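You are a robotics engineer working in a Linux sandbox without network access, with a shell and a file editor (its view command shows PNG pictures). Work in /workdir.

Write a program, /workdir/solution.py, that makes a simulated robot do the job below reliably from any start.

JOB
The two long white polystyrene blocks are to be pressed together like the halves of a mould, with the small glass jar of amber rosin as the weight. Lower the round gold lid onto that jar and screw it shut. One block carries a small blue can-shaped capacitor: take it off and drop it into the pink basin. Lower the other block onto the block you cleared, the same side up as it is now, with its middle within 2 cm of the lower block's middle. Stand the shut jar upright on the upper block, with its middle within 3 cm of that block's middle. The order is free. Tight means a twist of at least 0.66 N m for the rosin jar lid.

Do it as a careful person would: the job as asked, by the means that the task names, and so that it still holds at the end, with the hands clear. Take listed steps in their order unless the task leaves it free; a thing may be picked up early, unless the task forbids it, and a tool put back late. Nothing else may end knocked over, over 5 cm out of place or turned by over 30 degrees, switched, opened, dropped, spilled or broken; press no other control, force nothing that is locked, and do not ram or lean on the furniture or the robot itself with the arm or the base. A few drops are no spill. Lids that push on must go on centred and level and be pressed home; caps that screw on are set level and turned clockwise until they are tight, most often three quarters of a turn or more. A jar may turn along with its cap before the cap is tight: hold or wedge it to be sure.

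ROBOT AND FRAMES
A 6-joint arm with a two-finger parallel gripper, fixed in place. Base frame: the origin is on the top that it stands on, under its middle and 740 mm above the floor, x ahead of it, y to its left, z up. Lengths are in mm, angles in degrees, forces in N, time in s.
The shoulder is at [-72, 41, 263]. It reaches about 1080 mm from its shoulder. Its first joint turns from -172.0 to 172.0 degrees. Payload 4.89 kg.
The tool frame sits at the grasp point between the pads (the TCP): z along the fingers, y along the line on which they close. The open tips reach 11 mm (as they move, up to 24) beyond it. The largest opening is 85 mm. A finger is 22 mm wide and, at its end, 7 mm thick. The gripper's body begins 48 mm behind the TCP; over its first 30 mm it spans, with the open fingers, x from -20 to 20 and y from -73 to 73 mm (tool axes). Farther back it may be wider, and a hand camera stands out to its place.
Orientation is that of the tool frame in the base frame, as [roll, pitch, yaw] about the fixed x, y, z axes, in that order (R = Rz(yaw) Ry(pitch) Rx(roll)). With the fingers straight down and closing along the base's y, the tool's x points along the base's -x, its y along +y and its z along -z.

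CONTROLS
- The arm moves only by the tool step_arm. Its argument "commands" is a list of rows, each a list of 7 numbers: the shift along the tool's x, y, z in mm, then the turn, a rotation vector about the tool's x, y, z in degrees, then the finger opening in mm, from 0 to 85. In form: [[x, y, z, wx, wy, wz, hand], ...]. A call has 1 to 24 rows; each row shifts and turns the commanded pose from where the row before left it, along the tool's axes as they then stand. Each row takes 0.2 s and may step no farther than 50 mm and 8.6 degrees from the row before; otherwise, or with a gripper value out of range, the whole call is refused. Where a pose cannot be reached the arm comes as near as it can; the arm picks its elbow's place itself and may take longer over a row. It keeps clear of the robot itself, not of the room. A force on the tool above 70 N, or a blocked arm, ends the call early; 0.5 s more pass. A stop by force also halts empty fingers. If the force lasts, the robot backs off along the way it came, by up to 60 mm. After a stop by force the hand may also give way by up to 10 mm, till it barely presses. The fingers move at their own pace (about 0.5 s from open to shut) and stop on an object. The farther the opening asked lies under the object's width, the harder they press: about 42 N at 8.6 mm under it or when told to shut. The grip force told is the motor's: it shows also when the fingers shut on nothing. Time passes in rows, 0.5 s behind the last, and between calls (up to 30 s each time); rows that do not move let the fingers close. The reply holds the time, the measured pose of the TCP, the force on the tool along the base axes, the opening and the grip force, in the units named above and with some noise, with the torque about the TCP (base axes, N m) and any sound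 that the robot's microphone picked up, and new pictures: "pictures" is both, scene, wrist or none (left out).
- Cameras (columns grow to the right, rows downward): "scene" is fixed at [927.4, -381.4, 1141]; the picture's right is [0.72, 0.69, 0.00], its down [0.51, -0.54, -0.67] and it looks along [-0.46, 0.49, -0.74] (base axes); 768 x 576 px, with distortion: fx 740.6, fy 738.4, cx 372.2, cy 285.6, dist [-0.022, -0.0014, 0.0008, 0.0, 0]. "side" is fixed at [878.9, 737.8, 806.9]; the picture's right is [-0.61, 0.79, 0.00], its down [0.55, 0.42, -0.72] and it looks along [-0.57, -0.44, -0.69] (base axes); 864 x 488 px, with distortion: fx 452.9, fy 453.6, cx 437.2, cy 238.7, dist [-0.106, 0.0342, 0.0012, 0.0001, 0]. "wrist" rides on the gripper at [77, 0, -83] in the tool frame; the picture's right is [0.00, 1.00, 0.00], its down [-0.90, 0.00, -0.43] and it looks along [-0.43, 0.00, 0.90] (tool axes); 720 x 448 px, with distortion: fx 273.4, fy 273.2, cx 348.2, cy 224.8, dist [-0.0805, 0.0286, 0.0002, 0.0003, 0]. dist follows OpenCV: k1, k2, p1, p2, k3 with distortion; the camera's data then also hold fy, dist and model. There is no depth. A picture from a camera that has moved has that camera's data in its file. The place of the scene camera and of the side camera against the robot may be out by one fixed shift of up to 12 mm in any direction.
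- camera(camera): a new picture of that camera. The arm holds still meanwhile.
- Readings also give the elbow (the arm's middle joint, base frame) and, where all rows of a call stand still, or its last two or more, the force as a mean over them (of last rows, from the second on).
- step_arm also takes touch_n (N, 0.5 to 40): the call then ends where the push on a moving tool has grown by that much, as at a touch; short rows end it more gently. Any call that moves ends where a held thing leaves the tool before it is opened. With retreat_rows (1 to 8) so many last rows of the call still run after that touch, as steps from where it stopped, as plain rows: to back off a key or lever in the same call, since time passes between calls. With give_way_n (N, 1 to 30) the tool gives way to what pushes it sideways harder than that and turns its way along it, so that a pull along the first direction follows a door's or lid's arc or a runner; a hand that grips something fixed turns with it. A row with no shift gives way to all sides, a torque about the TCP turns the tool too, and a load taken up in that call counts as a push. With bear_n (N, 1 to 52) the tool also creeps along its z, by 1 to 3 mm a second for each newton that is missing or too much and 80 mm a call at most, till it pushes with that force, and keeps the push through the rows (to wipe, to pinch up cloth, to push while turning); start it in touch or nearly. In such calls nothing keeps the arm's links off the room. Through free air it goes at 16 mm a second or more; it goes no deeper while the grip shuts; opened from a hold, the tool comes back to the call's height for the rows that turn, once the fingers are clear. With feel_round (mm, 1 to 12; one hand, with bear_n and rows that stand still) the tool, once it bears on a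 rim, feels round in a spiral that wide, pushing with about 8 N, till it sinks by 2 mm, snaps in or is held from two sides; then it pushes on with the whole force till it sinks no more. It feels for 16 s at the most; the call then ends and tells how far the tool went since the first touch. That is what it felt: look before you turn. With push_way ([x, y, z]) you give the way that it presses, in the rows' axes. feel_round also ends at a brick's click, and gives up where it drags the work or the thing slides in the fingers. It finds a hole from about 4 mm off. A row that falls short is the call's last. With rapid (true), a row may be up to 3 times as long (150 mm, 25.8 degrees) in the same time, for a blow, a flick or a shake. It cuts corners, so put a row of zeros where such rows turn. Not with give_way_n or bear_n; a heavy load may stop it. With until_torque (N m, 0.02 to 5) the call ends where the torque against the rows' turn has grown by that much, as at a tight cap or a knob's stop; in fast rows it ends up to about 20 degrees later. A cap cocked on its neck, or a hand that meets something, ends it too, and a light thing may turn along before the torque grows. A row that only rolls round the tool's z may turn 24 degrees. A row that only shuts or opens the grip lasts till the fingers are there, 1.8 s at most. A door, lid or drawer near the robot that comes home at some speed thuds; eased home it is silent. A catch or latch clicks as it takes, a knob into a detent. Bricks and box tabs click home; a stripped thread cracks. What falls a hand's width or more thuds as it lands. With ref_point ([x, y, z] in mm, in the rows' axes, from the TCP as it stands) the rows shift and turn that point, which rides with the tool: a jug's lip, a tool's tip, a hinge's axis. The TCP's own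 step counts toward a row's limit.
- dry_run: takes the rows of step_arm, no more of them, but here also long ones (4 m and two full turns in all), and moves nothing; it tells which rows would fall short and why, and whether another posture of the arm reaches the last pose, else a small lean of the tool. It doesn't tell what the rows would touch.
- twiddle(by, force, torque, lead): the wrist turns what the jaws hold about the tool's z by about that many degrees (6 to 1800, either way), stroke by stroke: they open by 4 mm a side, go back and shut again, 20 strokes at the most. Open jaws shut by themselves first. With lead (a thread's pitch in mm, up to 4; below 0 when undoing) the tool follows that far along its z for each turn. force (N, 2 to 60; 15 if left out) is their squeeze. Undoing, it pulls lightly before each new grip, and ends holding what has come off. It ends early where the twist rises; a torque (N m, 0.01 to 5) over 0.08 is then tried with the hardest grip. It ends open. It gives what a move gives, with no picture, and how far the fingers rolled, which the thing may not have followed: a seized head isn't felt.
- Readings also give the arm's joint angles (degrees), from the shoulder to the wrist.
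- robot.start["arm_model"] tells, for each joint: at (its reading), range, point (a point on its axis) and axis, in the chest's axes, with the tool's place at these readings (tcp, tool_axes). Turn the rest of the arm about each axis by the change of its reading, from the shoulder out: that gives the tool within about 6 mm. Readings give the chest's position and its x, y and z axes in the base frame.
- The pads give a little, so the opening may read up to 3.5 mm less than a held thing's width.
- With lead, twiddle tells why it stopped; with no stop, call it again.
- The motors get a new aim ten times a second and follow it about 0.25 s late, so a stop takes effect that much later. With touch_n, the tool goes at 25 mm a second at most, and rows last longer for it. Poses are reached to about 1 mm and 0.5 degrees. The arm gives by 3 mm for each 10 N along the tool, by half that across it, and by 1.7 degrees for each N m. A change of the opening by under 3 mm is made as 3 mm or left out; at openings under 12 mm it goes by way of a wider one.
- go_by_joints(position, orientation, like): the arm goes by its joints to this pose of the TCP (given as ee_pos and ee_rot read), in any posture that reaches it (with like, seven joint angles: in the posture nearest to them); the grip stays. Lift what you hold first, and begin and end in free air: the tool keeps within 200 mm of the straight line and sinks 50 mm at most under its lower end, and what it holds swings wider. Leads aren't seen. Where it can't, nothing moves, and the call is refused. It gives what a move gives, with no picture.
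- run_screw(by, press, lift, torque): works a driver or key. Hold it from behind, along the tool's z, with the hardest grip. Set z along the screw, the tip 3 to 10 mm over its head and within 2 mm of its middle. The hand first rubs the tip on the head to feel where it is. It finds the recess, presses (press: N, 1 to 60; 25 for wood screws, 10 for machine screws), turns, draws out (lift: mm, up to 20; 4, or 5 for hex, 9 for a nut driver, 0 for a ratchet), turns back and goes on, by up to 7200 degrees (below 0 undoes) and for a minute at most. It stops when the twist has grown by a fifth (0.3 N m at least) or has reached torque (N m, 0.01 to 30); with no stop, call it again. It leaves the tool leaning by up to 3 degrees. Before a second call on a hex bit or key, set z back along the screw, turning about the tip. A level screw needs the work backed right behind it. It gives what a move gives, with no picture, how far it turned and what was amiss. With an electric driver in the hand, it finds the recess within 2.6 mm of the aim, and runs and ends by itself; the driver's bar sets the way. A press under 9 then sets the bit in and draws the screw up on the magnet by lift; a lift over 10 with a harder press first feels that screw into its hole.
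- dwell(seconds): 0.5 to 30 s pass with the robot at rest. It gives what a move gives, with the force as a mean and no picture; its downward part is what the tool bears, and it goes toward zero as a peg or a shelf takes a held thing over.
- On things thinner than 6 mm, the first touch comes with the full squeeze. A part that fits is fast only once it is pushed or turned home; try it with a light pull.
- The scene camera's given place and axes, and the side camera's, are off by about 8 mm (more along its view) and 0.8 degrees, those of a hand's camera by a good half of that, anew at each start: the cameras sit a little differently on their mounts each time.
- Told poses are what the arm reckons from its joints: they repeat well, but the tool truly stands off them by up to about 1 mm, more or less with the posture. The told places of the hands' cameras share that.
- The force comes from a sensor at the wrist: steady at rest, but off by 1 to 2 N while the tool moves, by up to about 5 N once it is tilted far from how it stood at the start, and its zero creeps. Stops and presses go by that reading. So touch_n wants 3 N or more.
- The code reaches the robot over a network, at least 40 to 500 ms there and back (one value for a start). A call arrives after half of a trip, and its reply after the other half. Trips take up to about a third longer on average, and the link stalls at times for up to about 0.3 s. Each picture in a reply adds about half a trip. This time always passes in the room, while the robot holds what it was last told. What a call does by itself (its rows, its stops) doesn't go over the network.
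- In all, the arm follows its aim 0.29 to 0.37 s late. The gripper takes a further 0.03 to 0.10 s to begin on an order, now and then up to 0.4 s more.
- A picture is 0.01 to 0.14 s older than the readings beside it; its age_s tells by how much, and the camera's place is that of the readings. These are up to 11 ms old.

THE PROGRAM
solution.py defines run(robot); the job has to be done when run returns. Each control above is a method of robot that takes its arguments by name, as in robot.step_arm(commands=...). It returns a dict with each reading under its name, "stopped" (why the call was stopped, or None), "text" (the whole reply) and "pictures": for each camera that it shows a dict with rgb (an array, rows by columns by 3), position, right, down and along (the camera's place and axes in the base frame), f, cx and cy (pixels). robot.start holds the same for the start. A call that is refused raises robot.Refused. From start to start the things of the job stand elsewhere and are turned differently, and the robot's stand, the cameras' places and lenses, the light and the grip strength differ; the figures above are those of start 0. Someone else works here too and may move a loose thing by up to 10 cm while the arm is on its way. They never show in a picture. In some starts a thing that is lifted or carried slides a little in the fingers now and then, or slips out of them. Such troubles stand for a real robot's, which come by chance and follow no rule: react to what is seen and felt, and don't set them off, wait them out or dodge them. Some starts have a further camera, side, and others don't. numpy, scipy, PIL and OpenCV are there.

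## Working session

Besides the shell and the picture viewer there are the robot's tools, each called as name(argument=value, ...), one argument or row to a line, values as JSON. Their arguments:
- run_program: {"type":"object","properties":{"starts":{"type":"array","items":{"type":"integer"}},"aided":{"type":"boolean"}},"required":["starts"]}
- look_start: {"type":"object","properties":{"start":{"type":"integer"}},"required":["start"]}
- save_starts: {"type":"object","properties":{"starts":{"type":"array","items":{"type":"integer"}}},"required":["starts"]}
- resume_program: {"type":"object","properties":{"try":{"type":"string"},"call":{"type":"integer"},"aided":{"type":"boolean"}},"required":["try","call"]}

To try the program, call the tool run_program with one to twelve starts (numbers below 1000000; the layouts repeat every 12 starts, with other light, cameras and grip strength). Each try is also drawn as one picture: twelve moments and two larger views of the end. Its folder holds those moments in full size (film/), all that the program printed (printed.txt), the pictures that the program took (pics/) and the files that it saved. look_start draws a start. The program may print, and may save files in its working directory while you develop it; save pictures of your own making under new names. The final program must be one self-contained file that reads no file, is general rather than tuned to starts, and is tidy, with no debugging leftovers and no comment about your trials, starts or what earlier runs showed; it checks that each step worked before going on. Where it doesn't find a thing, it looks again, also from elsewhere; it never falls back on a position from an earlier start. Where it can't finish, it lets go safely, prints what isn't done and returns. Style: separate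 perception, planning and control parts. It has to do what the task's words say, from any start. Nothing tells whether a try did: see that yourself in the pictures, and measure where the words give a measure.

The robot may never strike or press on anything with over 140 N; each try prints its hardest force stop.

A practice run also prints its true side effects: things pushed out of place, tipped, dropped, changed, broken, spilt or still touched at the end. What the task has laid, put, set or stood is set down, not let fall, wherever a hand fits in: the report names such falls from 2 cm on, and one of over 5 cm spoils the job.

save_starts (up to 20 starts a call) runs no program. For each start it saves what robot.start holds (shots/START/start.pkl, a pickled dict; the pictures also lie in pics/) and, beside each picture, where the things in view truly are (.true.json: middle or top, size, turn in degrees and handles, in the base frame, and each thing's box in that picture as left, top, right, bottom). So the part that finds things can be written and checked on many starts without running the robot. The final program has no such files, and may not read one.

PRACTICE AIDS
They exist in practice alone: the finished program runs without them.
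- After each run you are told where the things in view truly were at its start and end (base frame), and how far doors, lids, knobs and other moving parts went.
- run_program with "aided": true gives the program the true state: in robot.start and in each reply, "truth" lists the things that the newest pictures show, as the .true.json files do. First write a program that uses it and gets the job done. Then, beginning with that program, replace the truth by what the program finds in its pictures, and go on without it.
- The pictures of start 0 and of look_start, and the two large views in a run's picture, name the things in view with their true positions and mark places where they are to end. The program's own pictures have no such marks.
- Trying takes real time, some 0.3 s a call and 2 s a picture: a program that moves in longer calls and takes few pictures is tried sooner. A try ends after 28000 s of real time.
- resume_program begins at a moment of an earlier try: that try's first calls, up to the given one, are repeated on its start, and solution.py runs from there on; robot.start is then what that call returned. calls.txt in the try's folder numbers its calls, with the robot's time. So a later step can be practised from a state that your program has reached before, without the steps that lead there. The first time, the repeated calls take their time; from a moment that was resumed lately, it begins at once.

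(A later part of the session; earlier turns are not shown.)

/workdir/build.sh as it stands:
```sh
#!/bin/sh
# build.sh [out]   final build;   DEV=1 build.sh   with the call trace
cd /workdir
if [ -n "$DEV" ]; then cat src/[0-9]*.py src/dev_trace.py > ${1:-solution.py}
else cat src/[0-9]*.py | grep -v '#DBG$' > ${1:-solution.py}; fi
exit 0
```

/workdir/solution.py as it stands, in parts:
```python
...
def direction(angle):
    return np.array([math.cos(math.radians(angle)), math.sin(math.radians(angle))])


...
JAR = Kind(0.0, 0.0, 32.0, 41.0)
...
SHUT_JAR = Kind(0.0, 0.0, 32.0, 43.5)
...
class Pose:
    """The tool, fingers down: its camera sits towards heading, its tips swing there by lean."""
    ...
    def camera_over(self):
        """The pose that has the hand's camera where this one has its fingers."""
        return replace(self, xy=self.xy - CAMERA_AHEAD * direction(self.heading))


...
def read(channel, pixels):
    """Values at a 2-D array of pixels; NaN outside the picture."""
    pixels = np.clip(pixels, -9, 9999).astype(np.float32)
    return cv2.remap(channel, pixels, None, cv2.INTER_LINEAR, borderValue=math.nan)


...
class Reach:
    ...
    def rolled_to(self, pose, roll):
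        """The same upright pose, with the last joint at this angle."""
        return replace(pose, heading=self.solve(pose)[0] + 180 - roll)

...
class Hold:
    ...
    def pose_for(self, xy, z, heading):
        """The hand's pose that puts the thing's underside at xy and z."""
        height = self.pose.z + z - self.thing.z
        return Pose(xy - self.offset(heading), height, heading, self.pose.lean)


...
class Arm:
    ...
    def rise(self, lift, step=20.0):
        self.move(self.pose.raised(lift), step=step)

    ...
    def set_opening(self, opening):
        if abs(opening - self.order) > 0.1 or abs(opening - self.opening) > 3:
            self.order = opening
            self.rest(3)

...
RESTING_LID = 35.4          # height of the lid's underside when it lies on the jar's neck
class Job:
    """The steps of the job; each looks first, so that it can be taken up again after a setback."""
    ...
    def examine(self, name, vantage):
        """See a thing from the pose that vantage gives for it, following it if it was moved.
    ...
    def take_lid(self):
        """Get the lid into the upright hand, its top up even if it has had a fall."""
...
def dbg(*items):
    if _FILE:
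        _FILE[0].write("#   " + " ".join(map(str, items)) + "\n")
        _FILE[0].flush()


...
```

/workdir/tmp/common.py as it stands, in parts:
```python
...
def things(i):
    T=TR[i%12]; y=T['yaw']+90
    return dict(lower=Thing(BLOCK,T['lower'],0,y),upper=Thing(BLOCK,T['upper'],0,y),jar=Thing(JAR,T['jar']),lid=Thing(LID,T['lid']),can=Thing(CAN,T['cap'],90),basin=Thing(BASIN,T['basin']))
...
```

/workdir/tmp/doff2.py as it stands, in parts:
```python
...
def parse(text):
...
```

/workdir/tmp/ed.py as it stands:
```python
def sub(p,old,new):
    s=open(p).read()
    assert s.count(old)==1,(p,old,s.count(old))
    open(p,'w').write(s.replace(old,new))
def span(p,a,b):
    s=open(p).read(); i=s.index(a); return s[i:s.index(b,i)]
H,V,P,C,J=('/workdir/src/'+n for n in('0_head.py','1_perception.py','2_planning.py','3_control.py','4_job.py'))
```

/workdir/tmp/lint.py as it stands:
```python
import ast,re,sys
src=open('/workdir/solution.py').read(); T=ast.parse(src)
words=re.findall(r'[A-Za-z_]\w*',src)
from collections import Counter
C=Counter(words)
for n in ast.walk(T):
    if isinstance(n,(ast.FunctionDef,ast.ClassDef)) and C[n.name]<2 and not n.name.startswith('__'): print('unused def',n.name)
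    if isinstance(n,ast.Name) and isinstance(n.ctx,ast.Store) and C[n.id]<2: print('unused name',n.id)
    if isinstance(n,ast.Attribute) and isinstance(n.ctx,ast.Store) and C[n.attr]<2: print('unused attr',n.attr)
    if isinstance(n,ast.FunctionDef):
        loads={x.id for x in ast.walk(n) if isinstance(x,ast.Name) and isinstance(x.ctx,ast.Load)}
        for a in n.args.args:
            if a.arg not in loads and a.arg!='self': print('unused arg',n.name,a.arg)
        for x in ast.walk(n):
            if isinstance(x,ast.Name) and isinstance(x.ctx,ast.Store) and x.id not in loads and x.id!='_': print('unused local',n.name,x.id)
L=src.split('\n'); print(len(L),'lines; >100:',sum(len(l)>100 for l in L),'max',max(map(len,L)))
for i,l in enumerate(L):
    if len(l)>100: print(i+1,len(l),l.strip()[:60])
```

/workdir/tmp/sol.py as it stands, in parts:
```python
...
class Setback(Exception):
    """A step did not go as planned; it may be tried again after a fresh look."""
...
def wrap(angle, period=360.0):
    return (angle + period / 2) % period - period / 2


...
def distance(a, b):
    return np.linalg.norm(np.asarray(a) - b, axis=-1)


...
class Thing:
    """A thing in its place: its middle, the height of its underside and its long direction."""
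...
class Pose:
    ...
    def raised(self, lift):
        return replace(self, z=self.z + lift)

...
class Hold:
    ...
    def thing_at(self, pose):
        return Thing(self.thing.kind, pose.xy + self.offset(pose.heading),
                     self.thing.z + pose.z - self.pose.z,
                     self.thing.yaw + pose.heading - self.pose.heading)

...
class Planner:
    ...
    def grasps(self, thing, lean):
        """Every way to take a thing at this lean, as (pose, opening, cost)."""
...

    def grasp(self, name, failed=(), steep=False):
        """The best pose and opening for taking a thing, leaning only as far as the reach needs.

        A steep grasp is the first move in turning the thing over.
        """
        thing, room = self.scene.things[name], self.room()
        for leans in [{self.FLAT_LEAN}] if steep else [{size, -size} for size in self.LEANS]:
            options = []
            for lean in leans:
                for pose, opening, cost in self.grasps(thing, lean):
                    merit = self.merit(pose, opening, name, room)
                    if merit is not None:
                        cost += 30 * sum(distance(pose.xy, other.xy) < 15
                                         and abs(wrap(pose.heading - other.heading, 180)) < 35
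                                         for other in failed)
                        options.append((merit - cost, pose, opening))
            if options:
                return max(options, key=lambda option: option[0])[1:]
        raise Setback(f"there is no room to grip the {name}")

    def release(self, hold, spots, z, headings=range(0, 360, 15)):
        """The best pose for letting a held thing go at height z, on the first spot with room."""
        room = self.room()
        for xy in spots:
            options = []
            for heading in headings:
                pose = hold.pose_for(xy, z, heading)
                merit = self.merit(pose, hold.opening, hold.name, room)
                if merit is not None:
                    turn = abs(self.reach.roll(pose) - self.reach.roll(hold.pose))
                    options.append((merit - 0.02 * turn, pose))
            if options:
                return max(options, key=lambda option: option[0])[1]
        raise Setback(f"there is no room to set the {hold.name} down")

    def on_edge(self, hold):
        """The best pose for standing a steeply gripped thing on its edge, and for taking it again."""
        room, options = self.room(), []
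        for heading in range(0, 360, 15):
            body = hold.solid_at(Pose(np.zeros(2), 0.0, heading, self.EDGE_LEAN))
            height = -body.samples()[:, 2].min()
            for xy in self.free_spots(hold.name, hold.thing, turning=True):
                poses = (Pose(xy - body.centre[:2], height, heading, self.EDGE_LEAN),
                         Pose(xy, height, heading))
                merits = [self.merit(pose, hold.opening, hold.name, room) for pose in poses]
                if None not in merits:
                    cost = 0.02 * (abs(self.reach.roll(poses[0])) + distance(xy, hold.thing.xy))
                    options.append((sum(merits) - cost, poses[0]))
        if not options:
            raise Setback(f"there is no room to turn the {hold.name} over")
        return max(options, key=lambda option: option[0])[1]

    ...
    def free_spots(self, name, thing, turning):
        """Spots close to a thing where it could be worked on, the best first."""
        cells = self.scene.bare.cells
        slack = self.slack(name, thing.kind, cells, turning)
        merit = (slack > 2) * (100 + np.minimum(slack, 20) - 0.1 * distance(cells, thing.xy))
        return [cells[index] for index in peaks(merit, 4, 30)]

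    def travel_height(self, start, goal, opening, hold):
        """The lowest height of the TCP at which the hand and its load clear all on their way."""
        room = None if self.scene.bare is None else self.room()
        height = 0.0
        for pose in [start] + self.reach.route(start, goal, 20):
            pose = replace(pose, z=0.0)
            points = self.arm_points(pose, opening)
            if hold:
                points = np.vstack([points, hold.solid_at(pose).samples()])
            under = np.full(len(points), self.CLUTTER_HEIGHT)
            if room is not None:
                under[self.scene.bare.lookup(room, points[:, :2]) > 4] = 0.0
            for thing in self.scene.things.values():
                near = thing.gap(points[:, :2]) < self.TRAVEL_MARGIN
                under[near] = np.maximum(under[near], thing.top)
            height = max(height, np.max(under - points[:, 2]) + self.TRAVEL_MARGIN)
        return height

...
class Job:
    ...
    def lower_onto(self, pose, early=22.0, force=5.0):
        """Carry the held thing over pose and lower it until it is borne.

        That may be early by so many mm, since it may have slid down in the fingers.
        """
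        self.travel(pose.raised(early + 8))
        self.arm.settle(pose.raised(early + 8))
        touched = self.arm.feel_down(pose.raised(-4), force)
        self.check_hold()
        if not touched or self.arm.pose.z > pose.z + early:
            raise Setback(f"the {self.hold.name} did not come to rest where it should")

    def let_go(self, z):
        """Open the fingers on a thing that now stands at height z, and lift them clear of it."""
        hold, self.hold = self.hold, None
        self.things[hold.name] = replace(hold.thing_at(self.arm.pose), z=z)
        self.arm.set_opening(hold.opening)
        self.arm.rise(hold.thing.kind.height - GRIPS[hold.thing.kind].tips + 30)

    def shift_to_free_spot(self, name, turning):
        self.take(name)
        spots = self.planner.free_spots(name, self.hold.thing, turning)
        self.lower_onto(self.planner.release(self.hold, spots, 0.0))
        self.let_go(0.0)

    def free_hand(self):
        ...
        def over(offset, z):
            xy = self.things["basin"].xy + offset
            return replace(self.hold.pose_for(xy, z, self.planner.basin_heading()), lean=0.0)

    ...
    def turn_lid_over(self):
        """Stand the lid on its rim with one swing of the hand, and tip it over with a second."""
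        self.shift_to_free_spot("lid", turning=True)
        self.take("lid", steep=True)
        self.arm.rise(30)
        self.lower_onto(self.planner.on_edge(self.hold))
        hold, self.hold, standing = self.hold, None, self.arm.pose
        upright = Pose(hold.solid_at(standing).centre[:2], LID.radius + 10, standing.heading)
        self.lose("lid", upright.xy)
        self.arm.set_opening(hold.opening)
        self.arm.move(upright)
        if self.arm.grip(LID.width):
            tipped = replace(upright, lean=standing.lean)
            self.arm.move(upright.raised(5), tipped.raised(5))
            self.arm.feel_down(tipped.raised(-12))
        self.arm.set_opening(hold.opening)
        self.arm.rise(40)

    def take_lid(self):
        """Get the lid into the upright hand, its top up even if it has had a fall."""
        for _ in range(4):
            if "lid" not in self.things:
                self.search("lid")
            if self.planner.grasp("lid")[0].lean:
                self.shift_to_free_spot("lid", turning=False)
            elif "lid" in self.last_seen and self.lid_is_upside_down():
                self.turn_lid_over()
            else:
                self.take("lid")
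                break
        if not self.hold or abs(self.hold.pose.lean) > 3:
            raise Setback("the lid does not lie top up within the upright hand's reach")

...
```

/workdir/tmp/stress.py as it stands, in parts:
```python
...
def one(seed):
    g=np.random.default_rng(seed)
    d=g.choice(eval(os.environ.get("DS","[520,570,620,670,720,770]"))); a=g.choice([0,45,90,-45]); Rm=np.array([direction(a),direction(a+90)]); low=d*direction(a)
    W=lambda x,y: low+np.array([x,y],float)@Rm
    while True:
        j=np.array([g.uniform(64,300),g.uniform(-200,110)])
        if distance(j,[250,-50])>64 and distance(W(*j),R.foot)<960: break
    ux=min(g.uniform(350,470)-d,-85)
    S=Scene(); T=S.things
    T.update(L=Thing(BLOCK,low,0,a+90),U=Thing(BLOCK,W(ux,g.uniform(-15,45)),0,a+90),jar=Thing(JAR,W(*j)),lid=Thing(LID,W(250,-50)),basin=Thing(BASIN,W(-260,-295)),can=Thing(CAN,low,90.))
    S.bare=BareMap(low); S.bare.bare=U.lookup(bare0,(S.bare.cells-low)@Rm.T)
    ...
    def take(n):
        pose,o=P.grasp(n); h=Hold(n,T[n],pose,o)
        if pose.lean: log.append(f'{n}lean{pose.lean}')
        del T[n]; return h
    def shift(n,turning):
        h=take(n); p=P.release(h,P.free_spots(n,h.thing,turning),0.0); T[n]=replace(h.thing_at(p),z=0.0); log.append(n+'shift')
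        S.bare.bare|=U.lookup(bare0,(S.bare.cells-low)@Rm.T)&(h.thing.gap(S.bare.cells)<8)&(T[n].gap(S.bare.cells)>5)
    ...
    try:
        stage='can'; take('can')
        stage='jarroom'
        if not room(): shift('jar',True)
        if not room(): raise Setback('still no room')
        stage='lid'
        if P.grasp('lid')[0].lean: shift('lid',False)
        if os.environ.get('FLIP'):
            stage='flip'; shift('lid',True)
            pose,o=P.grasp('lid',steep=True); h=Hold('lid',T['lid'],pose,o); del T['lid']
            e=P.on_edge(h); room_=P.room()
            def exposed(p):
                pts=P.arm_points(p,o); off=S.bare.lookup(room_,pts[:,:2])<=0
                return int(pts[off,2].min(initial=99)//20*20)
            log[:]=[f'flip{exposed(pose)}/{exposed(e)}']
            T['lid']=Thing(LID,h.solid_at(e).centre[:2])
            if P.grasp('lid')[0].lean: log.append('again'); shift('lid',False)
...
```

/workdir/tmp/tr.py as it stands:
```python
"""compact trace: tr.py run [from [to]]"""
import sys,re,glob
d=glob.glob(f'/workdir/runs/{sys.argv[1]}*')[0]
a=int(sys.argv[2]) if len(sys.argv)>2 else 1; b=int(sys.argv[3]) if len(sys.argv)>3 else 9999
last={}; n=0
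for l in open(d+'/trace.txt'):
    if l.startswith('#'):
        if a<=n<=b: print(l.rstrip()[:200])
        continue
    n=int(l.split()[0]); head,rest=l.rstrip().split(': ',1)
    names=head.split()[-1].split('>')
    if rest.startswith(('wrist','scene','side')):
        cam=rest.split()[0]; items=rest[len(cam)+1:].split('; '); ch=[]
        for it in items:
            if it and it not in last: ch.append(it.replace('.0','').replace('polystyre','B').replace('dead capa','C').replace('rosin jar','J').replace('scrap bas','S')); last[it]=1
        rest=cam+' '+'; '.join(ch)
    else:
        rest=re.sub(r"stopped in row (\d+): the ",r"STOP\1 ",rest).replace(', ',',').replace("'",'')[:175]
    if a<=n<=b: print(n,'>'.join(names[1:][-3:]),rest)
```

```bash
cd /workdir/tmp && cat > e8.py <<'E'
from ed import *
sub(P, span(P,'    def grasp(self, name, failed=(), steep=False):','    def release('), '''    def best_grasp(self, name, thing, leans, failed=()):
        """The best pose and opening for taking a thing at one of these leans, or None."""
        room, options = self.room(), []
        for lean in leans:
            for pose, opening, cost in self.grasps(thing, lean):
                merit = self.merit(pose, opening, name, room)
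                if merit is not None:
                    cost += 30 * sum(distance(pose.xy, other.xy) < 15
                                     and abs(wrap(pose.heading - other.heading, 180)) < 35
                                     for other in failed)
                    options.append((merit - cost, pose, opening))
        return max(options, key=lambda option: option[0])[1:] if options else None

    def grasp(self, name, failed=(), steep=False):
        """A grasp that leans only as far as the reach needs, or steeply to turn the thing over."""
        for leans in [{self.FLAT_LEAN}] if steep else [{size, -size} for size in self.LEANS]:
            best = self.best_grasp(name, self.scene.things[name], leans, failed)
            if best:
                return best
        raise Setback(f"there is no room to grip the {name}")

''')
sub(P,'''        """The best pose for standing a steeply gripped thing on its edge, and for taking it again."""
''','''        """The best pose for standing a steeply gripped thing on its edge and taking it again."""
''')
sub(P,'''    def travel_height(''','''    def steep_spots(self, hold):
        """The free spots on which the held thing could be gripped steeply."""
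        return (xy for xy in self.free_spots(hold.name, hold.thing, turning=True)
                if self.best_grasp(hold.name, Thing(hold.thing.kind, xy), [self.FLAT_LEAN]))

    def travel_height(''')
sub(J,'''    def shift_to_free_spot(self, name, turning):
        self.take(name)
        spots = self.planner.free_spots(name, self.hold.thing, turning)
        self.lower_onto(self.planner.release(self.hold, spots, 0.0))
        self.let_go(0.0)
''','''    def set_down(self, spots):
        self.lower_onto(self.planner.release(self.hold, spots, 0.0))
        self.let_go(0.0)

    def shift_to_free_spot(self, name, turning):
        self.take(name)
        self.set_down(self.planner.free_spots(name, self.hold.thing, turning))
''')
sub(J,'''        self.shift_to_free_spot("lid", turning=True)
        self.take("lid", steep=True)
''','''        self.take("lid")
        self.set_down(self.planner.steep_spots(self.hold))
        self.take("lid", steep=True)
''')
sub(J,'pose.raised(-4), force)','pose.raised(-7), force)')
sub('/workdir/tmp/stress.py',"stage='flip'; shift('lid',True)","stage='flip'; h=take('lid'); p=P.release(h,P.steep_spots(h),0.0); T['lid']=replace(h.thing_at(p),z=0.0)")
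sub('/workdir/tmp/stress.py',"a=g.choice([0,45,90,-45]);","a=g.choice([0,45,90,-45]); d=min(d,720) if a==90 else d;")
E
python e8.py && cd .. && ./build.sh && python tmp/lint.py && cd tmp && time FLIP=1 timeout 560 python stress.py 120
```

```text
1635 lines; >100: 0 max 100
[('flip20/80', 71), ('flip20/60', 32), ('flip20/40', 8), ('flip40/60', 5), ('flip40/80', 2), ('flip40/40', 1), ('flip80/80', 1)]
0 bad of 120
real	3m24.551s
user	6m13.925s
sys	0m24.243s
```

```bash
cd /workdir
cat > tmp/high.py <<'E'

_screw = Job.screw_lid_on
def _leave_high(self):
    if hasattr(self, "left"):
        return _screw(self)
    self.take_lid()
    self.examine("jar", lambda jar: self.reach.rolled_to(Pose(jar.xy, 125.0, 0.0), -100.0).camera_over())
    jar = self.things["jar"]
    self.left = True
    dbg("HOOK high")
    pose = self.hold.pose_for(jar.xy + 4.5 * direction(7 * jar.xy[0]), RESTING_LID, self.arm.pose.heading)
    self.kinds["jar"] = [JAR, SHUT_JAR]
    self.lower_onto(pose, early=14.0, force=3.5)
    dbg("HOOK at", round(self.arm.pose.z - pose.z, 1))
    self.hold, self.last_seen["lid"] = None, jar.xy
    self.things["jar"] = replace(jar, kind=SHUT_JAR)
    self.arm.set_opening(76.0)
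    self.arm.rise(30)
Job.screw_lid_on = _leave_high
E
DEV=1 ./build.sh && cat tmp/high.py >> solution.py && python -c "import ast;ast.parse(open('solution.py').read())"
```

```text
(no output)
```

run_program(
  starts=[212,213,214,216,218,223],
  aided=true,
)

```text
start 212: the program ran to its end; ended at 291 s after 177 calls; force stops 0; side effects: none; picture: runs/059_start212/film.png
truly, at the start (base frame, mm): rosin jar middle [563.0, 404.0, 21.0], turned -124.0 degrees; dead capacitor middle [368.0, 368.0, 108.0], turned -135.0 degrees; scrap basin middle [392.0, -24.0, 52.0], turned -135.0 degrees; polystyrene packing block middle [269.0, 301.0, 45.0], turned -135.0 degrees; polystyrene packing block middle [368.0, 368.0, 45.0], turned -135.0 degrees; black wire offcut middle [491.0, -11.0, 63.0]; sound jack plug middle [605.0, -95.0, 40.0], turned -147.0 degrees; keyboard receiver plug middle [624.0, -86.0, 36.0], turned -147.0 degrees; touch screen usb plug middle [637.0, -65.0, 34.0], turned -147.0 degrees; hub usb plug middle [618.0, -76.0, 28.0], turned -147.0 degrees; screen power plug middle [597.0, -104.0, 28.0], turned -147.0 degrees; screen plug middle [663.0, -48.0, 30.0], turned -147.0 degrees; touch screen cable middle [559.0, 23.0, 11.0]; screen cable middle [550.0, 38.0, 7.0]; flat box of solder wire middle [632.0, -62.0, 9.0], turned -154.0 degrees; hub cable middle [497.0, 50.0, 7.0]
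truly, at the end (base frame, mm): rosin jar middle [367.0, 366.0, 200.0], turned 123.0 degrees; dead capacitor middle [361.0, -41.0, 22.0], turned 107.0 degrees; scrap basin middle [392.0, -24.0, 52.0], turned -135.0 degrees; polystyrene packing block middle [367.0, 367.0, 135.0], turned -135.0 degrees; polystyrene packing block middle [368.0, 368.0, 45.0], turned -135.0 degrees; rosin jar lid middle [367.0, 366.0, 219.0], turned -142.0 degrees; memory stick middle [483.0, 250.0, 35.0], turned -135.0 degrees; usb hub middle [463.0, 230.0, 9.0], turned -135.0 degrees
truly, parts that move: up arrow key slides from 0 (shut) to 1 (open) mm: -0 at the start, -0 to -0 on the way, -0 at the end; slash key slides from 0 (shut) to 1 (open) mm: -0 at the start, -0 to -0 on the way, -0 at the end; close bracket key slides from 0 (shut) to 1 (open) mm: -0 at the start, -0 to -0 on the way, -0 at the end; enter key slides from 0 (shut) to 1 (open) mm: -0 at the start, -0 to -0 on the way, -0 at the end; equals key slides from 0 (shut) to 1 (open) mm: -0 at the start, -0 to -0 on the way, -0 at the end; lamp switch slides from 0 (shut) to 12 (open) mm: 12 at the start, 12 to 12 on the way, 12 at the end; forward arrow key slides from 0 (shut) to 1 (open) mm: -0 at the start, -0 to -0 on the way, -0 at the end; quote key slides from 0 (shut) to 1 (open) mm: -0 at the start, -0 to -0 on the way, -0 at the end
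shut_jar: the lid has not dropped over the jar's neck
The job is done.

start 213: the program ran to its end; ended at 442 s after 252 calls; force stops 0; side effects: key function one was pressed out of turn; picture: runs/059_start213/film.png
truly, at the start (base frame, mm): rosin jar middle [813.0, 58.0, 21.0], turned 81.0 degrees; dead capacitor middle [570.0, 0.0, 108.0], turned 180.0 degrees; scrap basin middle [310.0, -295.0, 52.0], turned 180.0 degrees; polystyrene packing block middle [424.0, 7.0, 45.0], turned 180.0 degrees; polystyrene packing block middle [570.0, 0.0, 45.0], turned 180.0 degrees; memory stick middle [568.0, -165.0, 35.0], turned 180.0 degrees; usb hub middle [540.0, -165.0, 9.0], turned 180.0 degrees; black wire offcut middle [389.0, -355.0, 63.0]; touch screen middle [617.0, -341.0, 25.0], turned 176.0 degrees; hub cable middle [436.0, -316.0, 7.0]; screen cable middle [466.0, -362.0, 7.0]; touch screen cable middle [462.0, -379.0, 11.0]; old heat sink middle [325.0, -259.0, 13.0], turned 165.0 degrees; scrap circuit board middle [332.0, -317.0, 9.0], turned -155.0 degrees; key strip wire middle [631.0, -451.0, 3.0]; touch screen usb plug middle [454.0, -496.0, 34.0], turned 168.0 degrees
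truly, at the end (base frame, mm): rosin jar middle [814.0, 55.0, 21.0], turned 82.0 degrees; dead capacitor middle [277.0, -285.0, 22.0], turned 61.0 degrees; scrap basin middle [310.0, -295.0, 52.0], turned 180.0 degrees; polystyrene packing block middle [571.0, 1.0, 135.0], turned 180.0 degrees; polystyrene packing block middle [570.0, 0.0, 45.0], turned 180.0 degrees; memory stick middle [568.0, -165.0, 35.0], turned 180.0 degrees; usb hub middle [540.0, -165.0, 9.0], turned 180.0 degrees
truly, parts that move: up arrow key slides from 0 (shut) to 1 (open) mm: -0 at the start, -0 to -0 on the way, -0 at the end; slash key slides from 0 (shut) to 1 (open) mm: -0 at the start, -0 to -0 on the way, -0 at the end; close bracket key slides from 0 (shut) to 1 (open) mm: -0 at the start, -0 to -0 on the way, -0 at the end; enter key slides from 0 (shut) to 1 (open) mm: -0 at the start, -0 to -0 on the way, -0 at the end; equals key slides from 0 (shut) to 1 (open) mm: -0 at the start, -0 to -0 on the way, -0 at the end; lamp switch slides from 0 (shut) to 12 (open) mm: 12 at the start, 12 to 12 on the way, 12 at the end; forward arrow key slides from 0 (shut) to 1 (open) mm: -0 at the start, -0 to -0 on the way, -0 at the end; quote key slides from 0 (shut) to 1 (open) mm: -0 at the start, -0 to -0 on the way, -0 at the end
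shut_jar: the fingers did not get round the lid
shut_jar: the fingers do not meet the lid on the jar
shut_jar: the fingers did not get round the lid
shut_jar: the jar is nowhere to be seen
shut_jar: the jar is nowhere to be seen
shut_jar: the jar is nowhere to be seen
Not done: putting the lid on the jar; proving the lid tight; standing the jar on the blocks.

start 214: the program ran to its end; ended at 367 s after 209 calls; force stops 0; side effects: none; picture: runs/059_start214/film.png
truly, at the start (base frame, mm): rosin jar middle [113.0, 644.0, 21.0], turned 175.0 degrees; dead capacitor middle [0.0, 520.0, 108.0], turned -90.0 degrees; scrap basin middle [295.0, 260.0, 52.0], turned -90.0 degrees; polystyrene packing block middle [2.0, 435.0, 45.0], turned -90.0 degrees; polystyrene packing block middle [0.0, 520.0, 45.0], turned -90.0 degrees; memory stick middle [165.0, 518.0, 35.0], turned -90.0 degrees; usb hub middle [165.0, 490.0, 9.0], turned -90.0 degrees; rosin jar lid middle [50.0, 770.0, 5.0], turned -90.0 degrees
truly, at the end (base frame, mm): rosin jar middle [-2.0, 523.0, 200.0], turned 90.0 degrees; dead capacitor middle [282.0, 228.0, 22.0], turned 148.0 degrees; scrap basin middle [295.0, 260.0, 52.0], turned -90.0 degrees; polystyrene packing block middle [-2.0, 524.0, 135.0], turned -90.0 degrees; polystyrene packing block middle [0.0, 522.0, 45.0], turned -90.0 degrees; rosin jar lid middle [-2.0, 523.0, 219.0], turned -73.0 degrees; memory stick middle [165.0, 518.0, 35.0], turned -90.0 degrees; usb hub middle [165.0, 490.0, 9.0], turned -90.0 degrees
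truly, parts that move: up arrow key slides from 0 (shut) to 1 (open) mm: -0 at the start, -0 to -0 on the way, -0 at the end; slash key slides from 0 (shut) to 1 (open) mm: -0 at the start, -0 to -0 on the way, -0 at the end; close bracket key slides from 0 (shut) to 1 (open) mm: -0 at the start, -0 to -0 on the way, -0 at the end; enter key slides from 0 (shut) to 1 (open) mm: -0 at the start, -0 to -0 on the way, -0 at the end; equals key slides from 0 (shut) to 1 (open) mm: -0 at the start, -0 to -0 on the way, -0 at the end; lamp switch slides from 0 (shut) to 12 (open) mm: 12 at the start, 12 to 12 on the way, 12 at the end; forward arrow key slides from 0 (shut) to 1 (open) mm: -0 at the start, -0 to -0 on the way, -0 at the end; quote key slides from 0 (shut) to 1 (open) mm: -0 at the start, -0 to -0 on the way, -0 at the end
shut_jar: the lid slipped out of the fingers
freeing the hand: a move was cut short (stopped in row 1: the held thing left the tool; the commanded pose is now the measured one)
weigh_down: a move was cut short (stopped in row 5: the held thing left the tool; the commanded pose is now the measured one)
weigh_down: a move was cut short (stopped in row 5: the held thing left the tool; the commanded pose is now the measured one)
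weigh_down: a move was cut short (stopped in row 6: the held thing left the tool; the commanded pose is now the measured one)
The job is done.

start 216: the program ran to its end; ended at 428 s after 189 calls; force stops 0; side effects: none; picture: runs/059_start216/film.png
truly, at the start (base frame, mm): rosin jar middle [448.0, 497.0, 21.0], turned -136.0 degrees; dead capacitor middle [403.0, 403.0, 108.0], turned -135.0 degrees; scrap basin middle [428.0, 11.0, 52.0], turned -135.0 degrees; polystyrene packing block middle [242.0, 265.0, 45.0], turned -135.0 degrees; polystyrene packing block middle [403.0, 403.0, 45.0], turned -135.0 degrees; black wire offcut middle [526.0, 24.0, 63.0]; sound jack plug middle [641.0, -60.0, 40.0], turned -147.0 degrees; keyboard receiver plug middle [659.0, -50.0, 36.0], turned -147.0 degrees; touch screen usb plug middle [672.0, -29.0, 34.0], turned -147.0 degrees; hub usb plug middle [653.0, -41.0, 28.0], turned -147.0 degrees; screen plug middle [698.0, -12.0, 30.0], turned -147.0 degrees; screen power plug middle [633.0, -69.0, 28.0], turned -147.0 degrees; touch screen cable middle [594.0, 59.0, 11.0]; screen cable middle [585.0, 74.0, 7.0]; flat box of solder wire middle [667.0, -27.0, 9.0], turned -154.0 degrees; hub cable middle [532.0, 85.0, 7.0]
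truly, at the end (base frame, mm): rosin jar middle [404.0, 402.0, 200.0], turned 77.0 degrees; dead capacitor middle [397.0, -5.0, 22.0], turned 103.0 degrees; scrap basin middle [428.0, 11.0, 52.0], turned -135.0 degrees; polystyrene packing block middle [403.0, 404.0, 135.0], turned -135.0 degrees; polystyrene packing block middle [403.0, 403.0, 45.0], turned -135.0 degrees; rosin jar lid middle [404.0, 402.0, 219.0], turned 179.0 degrees; memory stick middle [518.0, 285.0, 35.0], turned -135.0 degrees; usb hub middle [498.0, 265.0, 9.0], turned -135.0 degrees
truly, parts that move: enter key slides from 0 (shut) to 1 (open) mm: -0 at the start, -0 to -0 on the way, -0 at the end; forward arrow key slides from 0 (shut) to 1 (open) mm: -0 at the start, -0 to -0 on the way, -0 at the end; mute key slides from 0 (shut) to 1 (open) mm: -0 at the start, -0 to -0 on the way, -0 at the end; zero key slides from 0 (shut) to 1 (open) mm: -0 at the start, -0 to -0 on the way, -0 at the end; del key slides from 0 (shut) to 1 (open) mm: -0 at the start, -0 to -0 on the way, -0 at the end; copy key slides from 0 (shut) to 1 (open) mm: -0 at the start, -0 to -0 on the way, -0 at the end; dot key slides from 0 (shut) to 1 (open) mm: -0 at the start, -0 to -0 on the way, -0 at the end; letter l key slides from 0 (shut) to 1 (open) mm: -0 at the start, -0 to -0 on the way, -0 at the end
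shut_jar: the fingers did not get round the jar
shut_jar: the lid has not dropped over the jar's neck
The job is done.

start 218: the program ran to its end; ended at 353 s after 195 calls; force stops 0; side effects: none; picture: runs/059_start218/film.png
truly, at the start (base frame, mm): rosin jar middle [960.0, 105.0, 21.0], turned -90.0 degrees; dead capacitor middle [770.0, 0.0, 108.0], turned 180.0 degrees; scrap basin middle [510.0, -295.0, 52.0], turned 180.0 degrees; polystyrene packing block middle [419.0, 35.0, 45.0], turned -180.0 degrees; polystyrene packing block middle [770.0, 0.0, 45.0], turned -180.0 degrees
truly, at the end (base frame, mm): rosin jar middle [771.0, 0.0, 200.0], turned 89.0 degrees; dead capacitor middle [480.0, -283.0, 22.0], turned 62.0 degrees; scrap basin middle [510.0, -295.0, 52.0], turned 180.0 degrees; polystyrene packing block middle [772.0, 0.0, 135.0], turned 179.0 degrees; polystyrene packing block middle [770.0, 0.0, 45.0], turned -180.0 degrees; rosin jar lid middle [771.0, 0.0, 219.0], turned 134.0 degrees; memory stick middle [768.0, -165.0, 35.0], turned 180.0 degrees; usb hub middle [740.0, -165.0, 9.0], turned 180.0 degrees
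truly, parts that move: enter key slides from 0 (shut) to 1 (open) mm: -0 at the start, -0 to -0 on the way, -0 at the end; up arrow key slides from 0 (shut) to 1 (open) mm: -0 at the start, -0 to -0 on the way, -0 at the end; slash key slides from 0 (shut) to 1 (open) mm: -0 at the start, -0 to -0 on the way, -0 at the end; close bracket key slides from 0 (shut) to 1 (open) mm: -0 at the start, -0 to -0 on the way, -0 at the end; equals key slides from 0 (shut) to 1 (open) mm: -0 at the start, -0 to -0 on the way, -0 at the end; lamp switch slides from 0 (shut) to 12 (open) mm: 12 at the start, 12 to 12 on the way, 12 at the end; forward arrow key slides from 0 (shut) to 1 (open) mm: -0 at the start, -0 to -0 on the way, -0 at the end; quote key slides from 0 (shut) to 1 (open) mm: -0 at the start, -0 to -0 on the way, -0 at the end
shut_jar: the fingers did not get round the jar
shut_jar: the lid has not dropped over the jar's neck
The job is done.

start 223: the program ran to its end; ended at 378 s after 213 calls; force stops 0; side effects: none; picture: runs/059_start223/film.png
truly, at the start (base frame, mm): rosin jar middle [590.0, -715.0, 21.0], turned 136.0 degrees; dead capacitor middle [544.0, -544.0, 108.0], turned 135.0 degrees; scrap basin middle [152.0, -569.0, 52.0], turned 135.0 degrees; polystyrene packing block middle [301.0, -234.0, 45.0], turned 135.0 degrees; polystyrene packing block middle [544.0, -544.0, 45.0], turned 135.0 degrees
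truly, at the end (base frame, mm): rosin jar middle [545.0, -543.0, 200.0], turned 84.0 degrees; dead capacitor middle [138.0, -536.0, 22.0], turned 16.0 degrees; scrap basin middle [152.0, -569.0, 52.0], turned 135.0 degrees; polystyrene packing block middle [544.0, -543.0, 135.0], turned 135.0 degrees; polystyrene packing block middle [545.0, -545.0, 45.0], turned 135.0 degrees; rosin jar lid middle [545.0, -543.0, 219.0], turned -160.0 degrees; memory stick middle [426.0, -660.0, 35.0], turned 135.0 degrees; usb hub middle [407.0, -640.0, 9.0], turned 135.0 degrees
truly, parts that move: up arrow key slides from 0 (shut) to 1 (open) mm: -0 at the start, -0 to -0 on the way, -0 at the end; slash key slides from 0 (shut) to 1 (open) mm: -0 at the start, -0 to -0 on the way, -0 at the end; close bracket key slides from 0 (shut) to 1 (open) mm: -0 at the start, -0 to -0 on the way, -0 at the end; enter key slides from 0 (shut) to 1 (open) mm: -0 at the start, -0 to -0 on the way, -0 at the end; equals key slides from 0 (shut) to 1 (open) mm: -0 at the start, -0 to -0 on the way, -0 at the end; lamp switch slides from 0 (shut) to 12 (open) mm: 12 at the start, 12 to 12 on the way, 12 at the end; forward arrow key slides from 0 (shut) to 1 (open) mm: -0 at the start, -0 to -0 on the way, -0 at the end; quote key slides from 0 (shut) to 1 (open) mm: -0 at the start, -0 to -0 on the way, -0 at the end
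shut_jar: the lid has not dropped over the jar's neck
The job is done.
```

```bash
cd /workdir && n=$(grep -B2 "HOOK high" runs/059_start213/trace.txt | grep -v '^#' | tail -1 | awk '{print $1}'); python tmp/tr.py 059_start213 $n $((n+62)) | cut -c1-210
```

```text
48 _leave_high>examine>view wrist J [807, 131, 110] y-41 t0
#   HOOK high
49 lower_onto>travel>move t=94.3 n=5  p=[815.6,53.7,76.7] r=[-179.8,-0.2,-85.9] F=[-0.2,0.0,0.3] Tz=0.0 o=56.4/33.8
50 _leave_high>lower_onto>feel_down t=96.2 n=10 {touch_n: 3.5} p=[815.8,53.7,60.3] r=[-179.9,-0.2,-86.0] F=[0.2,0.0,0.6] Tz=0.0 o=56.4/34.2 STOP6 force on the tool changed by
#   HOOK at 5.5
51 _leave_high>set_opening>rest t=97.8 n=3  p=[815.8,53.7,60.3] r=[179.8,0.2,-86.0] F=[0.3,0.2,0.0] Tz=0.01 o=76.4/0.1
52 _leave_high>rise>move t=99.1 n=2  p=[816.0,53.8,90.8] r=[179.9,0.2,-86.0] F=[-0.1,-0.1,-0.2] Tz=0.0 o=76.4/0.0
53 examine>travel>move t=102.8 n=14  p=[812.6,56.9,213.4] r=[-179.8,0.3,174.2] F=[0.2,-0.4,-0.2] Tz=-0.01 o=76.4/0.2
54 examine>view wrist J [816, 52, 43] y-41 t12
55 examine>travel>move t=105.0 n=4  p=[818.6,51.3,144.7] r=[-179.9,0.0,-155.9] F=[0.1,-0.2,0.2] Tz=0.02 o=85.1/0.1
56 make_room_for_jar>examine>view wrist 
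57 touch_lid>move t=106.9 n=3  p=[819.2,53.4,74.9] r=[179.7,-0.2,-156.0] F=[0.0,-0.1,-0.2] Tz=0.0 o=47.1/0.0
58 touch_lid>feel_down t=108.3 n=8 {touch_n: 4.0} p=[818.5,52.8,70.9] r=[-179.9,0.1,-156.5] F=[0.0,-0.1,1.2] Tz=-0.01 o=47.1/0.3 STOP3 force on the tool changed by
#   top 6.0
59 rise>move t=109.5 n=1  p=[818.3,52.7,90.3] r=[-179.8,0.1,-156.5] F=[0.1,0.0,-0.4] Tz=-0.02 o=47.1/0.0
60 take>set_opening>rest t=111.4 n=3  p=[818.3,52.7,90.2] r=[-179.8,0.1,-156.5] F=[-0.1,-0.2,-0.4] Tz=-0.03 o=85.1/0.0
61 examine>travel>move t=113.2 n=4  p=[818.2,53.2,157.0] r=[179.7,0.4,-179.7] F=[-0.3,0.3,0.2] Tz=-0.01 o=85.1/0.1
62 take>examine>view wrist J [817, 51, 44] y-41 t13
63 search>travel>move t=115.1 n=3  p=[819.6,53.5,279.8] r=[179.9,-0.3,173.7] F=[-0.1,0.0,-0.1] Tz=-0.02 o=85.1/0.2
64 examine>search>view wrist 
65 search>travel>move t=119.4 n=14  p=[819.1,52.8,279.2] r=[-179.8,0.1,64.0] F=[0.4,-0.1,0.0] Tz=-0.01 o=85.1/0.0
66 examine>search>view wrist 
67 examine>travel>move t=123.9 n=14  p=[634.1,-247.2,115.8] r=[-179.8,-0.1,165.0] F=[0.1,0.1,0.2] Tz=0.0 o=85.1/0.0
68 take>examine>view wrist 
69 search>travel>move t=126.3 n=5  p=[634.8,-247.1,279.6] r=[179.8,0.1,144.5] F=[0.3,-0.2,0.1] Tz=-0.02 o=85.1/0.0
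70 examine>search>view wrist 
71 search>travel>move t=130.6 n=14  p=[635.0,-247.2,279.5] r=[179.9,0.2,34.1] F=[0.4,-0.2,0.0] Tz=-0.02 o=85.1/0.2
72 examine>search>view wrist 
73 examine>search>search_poses scene 
74 examine>search>search_poses side 
75 examine>search>search_poses wrist 
76 search>travel>move t=138.2 n=18  p=[802.2,69.0,341.6] r=[179.8,0.3,175.0] F=[0.0,-0.1,0.0] Tz=0.0 o=85.1/0.0
77 examine>search>view wrist 
78 search>travel>move t=143.7 n=20  p=[263.0,-320.7,341.0] r=[179.8,0.0,102.0] F=[0.4,-0.1,0.5] Tz=-0.01 o=85.1/0.1
79 examine>search>view wrist 
80 search>travel>move t=150.7 n=23  p=[882.3,86.7,337.9] r=[-179.7,-0.3,176.6] F=[-0.1,-0.2,0.1] Tz=-0.01 o=85.1/0.1
81 examine>search>view wrist 
82 search>travel>move t=155.3 n=11  p=[636.0,-247.1,338.3] r=[179.9,0.0,144.7] F=[0.4,-0.1,0.0] Tz=0.0 o=85.1/0.0
83 examine>search>view wrist 
84 search>travel>move t=158.7 n=5  p=[850.4,-231.7,340.0] r=[179.9,0.2,154.2] F=[0.3,-0.3,-0.2] Tz=-0.02 o=85.1/0.0
85 examine>search>view wrist 
86 examine>travel>move t=162.8 n=8  p=[893.3,-439.5,117.3] r=[-179.8,14.7,135.3] F=[0.7,-0.3,0.7] Tz=-0.02 o=85.1/0.1
87 take>examine>view wrist 
88 search>travel>move t=165.2 n=5  p=[809.2,-396.9,279.5] r=[179.7,0.4,142.9] F=[0.4,0.2,-0.5] Tz=-0.01 o=85.1/0.1
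89 examine>search>view wrist 
90 search>travel>move t=169.4 n=14  p=[810.1,-396.3,279.3] r=[-179.7,0.4,33.1] F=[0.3,0.0,-0.2] Tz=0.01 o=85.1/0.1
91 examine>search>view wrist 
92 examine>search>search_poses scene 
93 examine>search>search_poses side 
94 examine>search>search_poses wrist 
95 search>travel>move t=177.8 n=18  p=[803.2,64.3,340.0] r=[-179.9,0.2,174.9] F=[0.3,-0.3,0.2] Tz=0.0 o=85.1/0.0
96 examine>search>view wrist 
97 search>travel>move t=182.1 n=14  p=[710.5,-501.1,339.2] r=[179.8,-0.2,133.3] F=[0.8,-0.3,-0.1] Tz=0.0 o=85.1/0.0
98 examine>search>view wrist 
99 search>travel>move t=185.9 n=12  p=[487.7,-112.3,337.7] r=[-179.8,0.3,146.9] F=[0.5,0.3,0.1] Tz=0.0 o=85.1/0.0
100 examine>search>view wrist 
101 search>travel>move t=190.5 n=10  p=[789.9,-384.5,339.4] r=[-179.9,-0.4,143.2] F=[0.5,0.1,-0.1] Tz=0.0 o=85.1/0.1
102 examine>search>view wrist 
103 search>travel>move t=192.3 n=2  p=[826.0,-305.0,340.4] r=[-179.9,0.2,148.7] F=[0.7,-0.3,-0.1] Tz=-0.01 o=85.1/0.1
104 examine>search>view wrist 
105 search>travel>move t=194.6 n=4  p=[865.9,-171.7,340.3] r=[-179.9,0.1,158.6] F=[0.6,-0.2,0.2] Tz=0.0 o=85.1/0.0
106 examine>search>view wrist 
107 examine>travel>move t=198.2 n=9  p=[891.2,-438.7,115.5] r=[179.8,14.9,150.1] F=[0.5,-0.4,0.6] Tz=0.0 o=85.1/0.0
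108 take>examine>view wrist 
109 take>travel>move t=200.0 n=2  p=[891.4,-438.8,55.9] r=[179.8,14.9,150.1] F=[0.4,0.0,0.4] Tz=-0.01 o=68.3/0.1
110 take>reach_round_lid>feel_down t=202.3 n=13 {touch_n: 4.0} p=[890.9,-439.6,32.1] r=[-179.8,15.2,149.9] F=[0.8,-0.7,1.9] Tz=-0.03 o=68.3/0.2 STOP8 force on the tool changed by SOUND click
#   PRINT shut_jar: the fingers did not get round the lid
```

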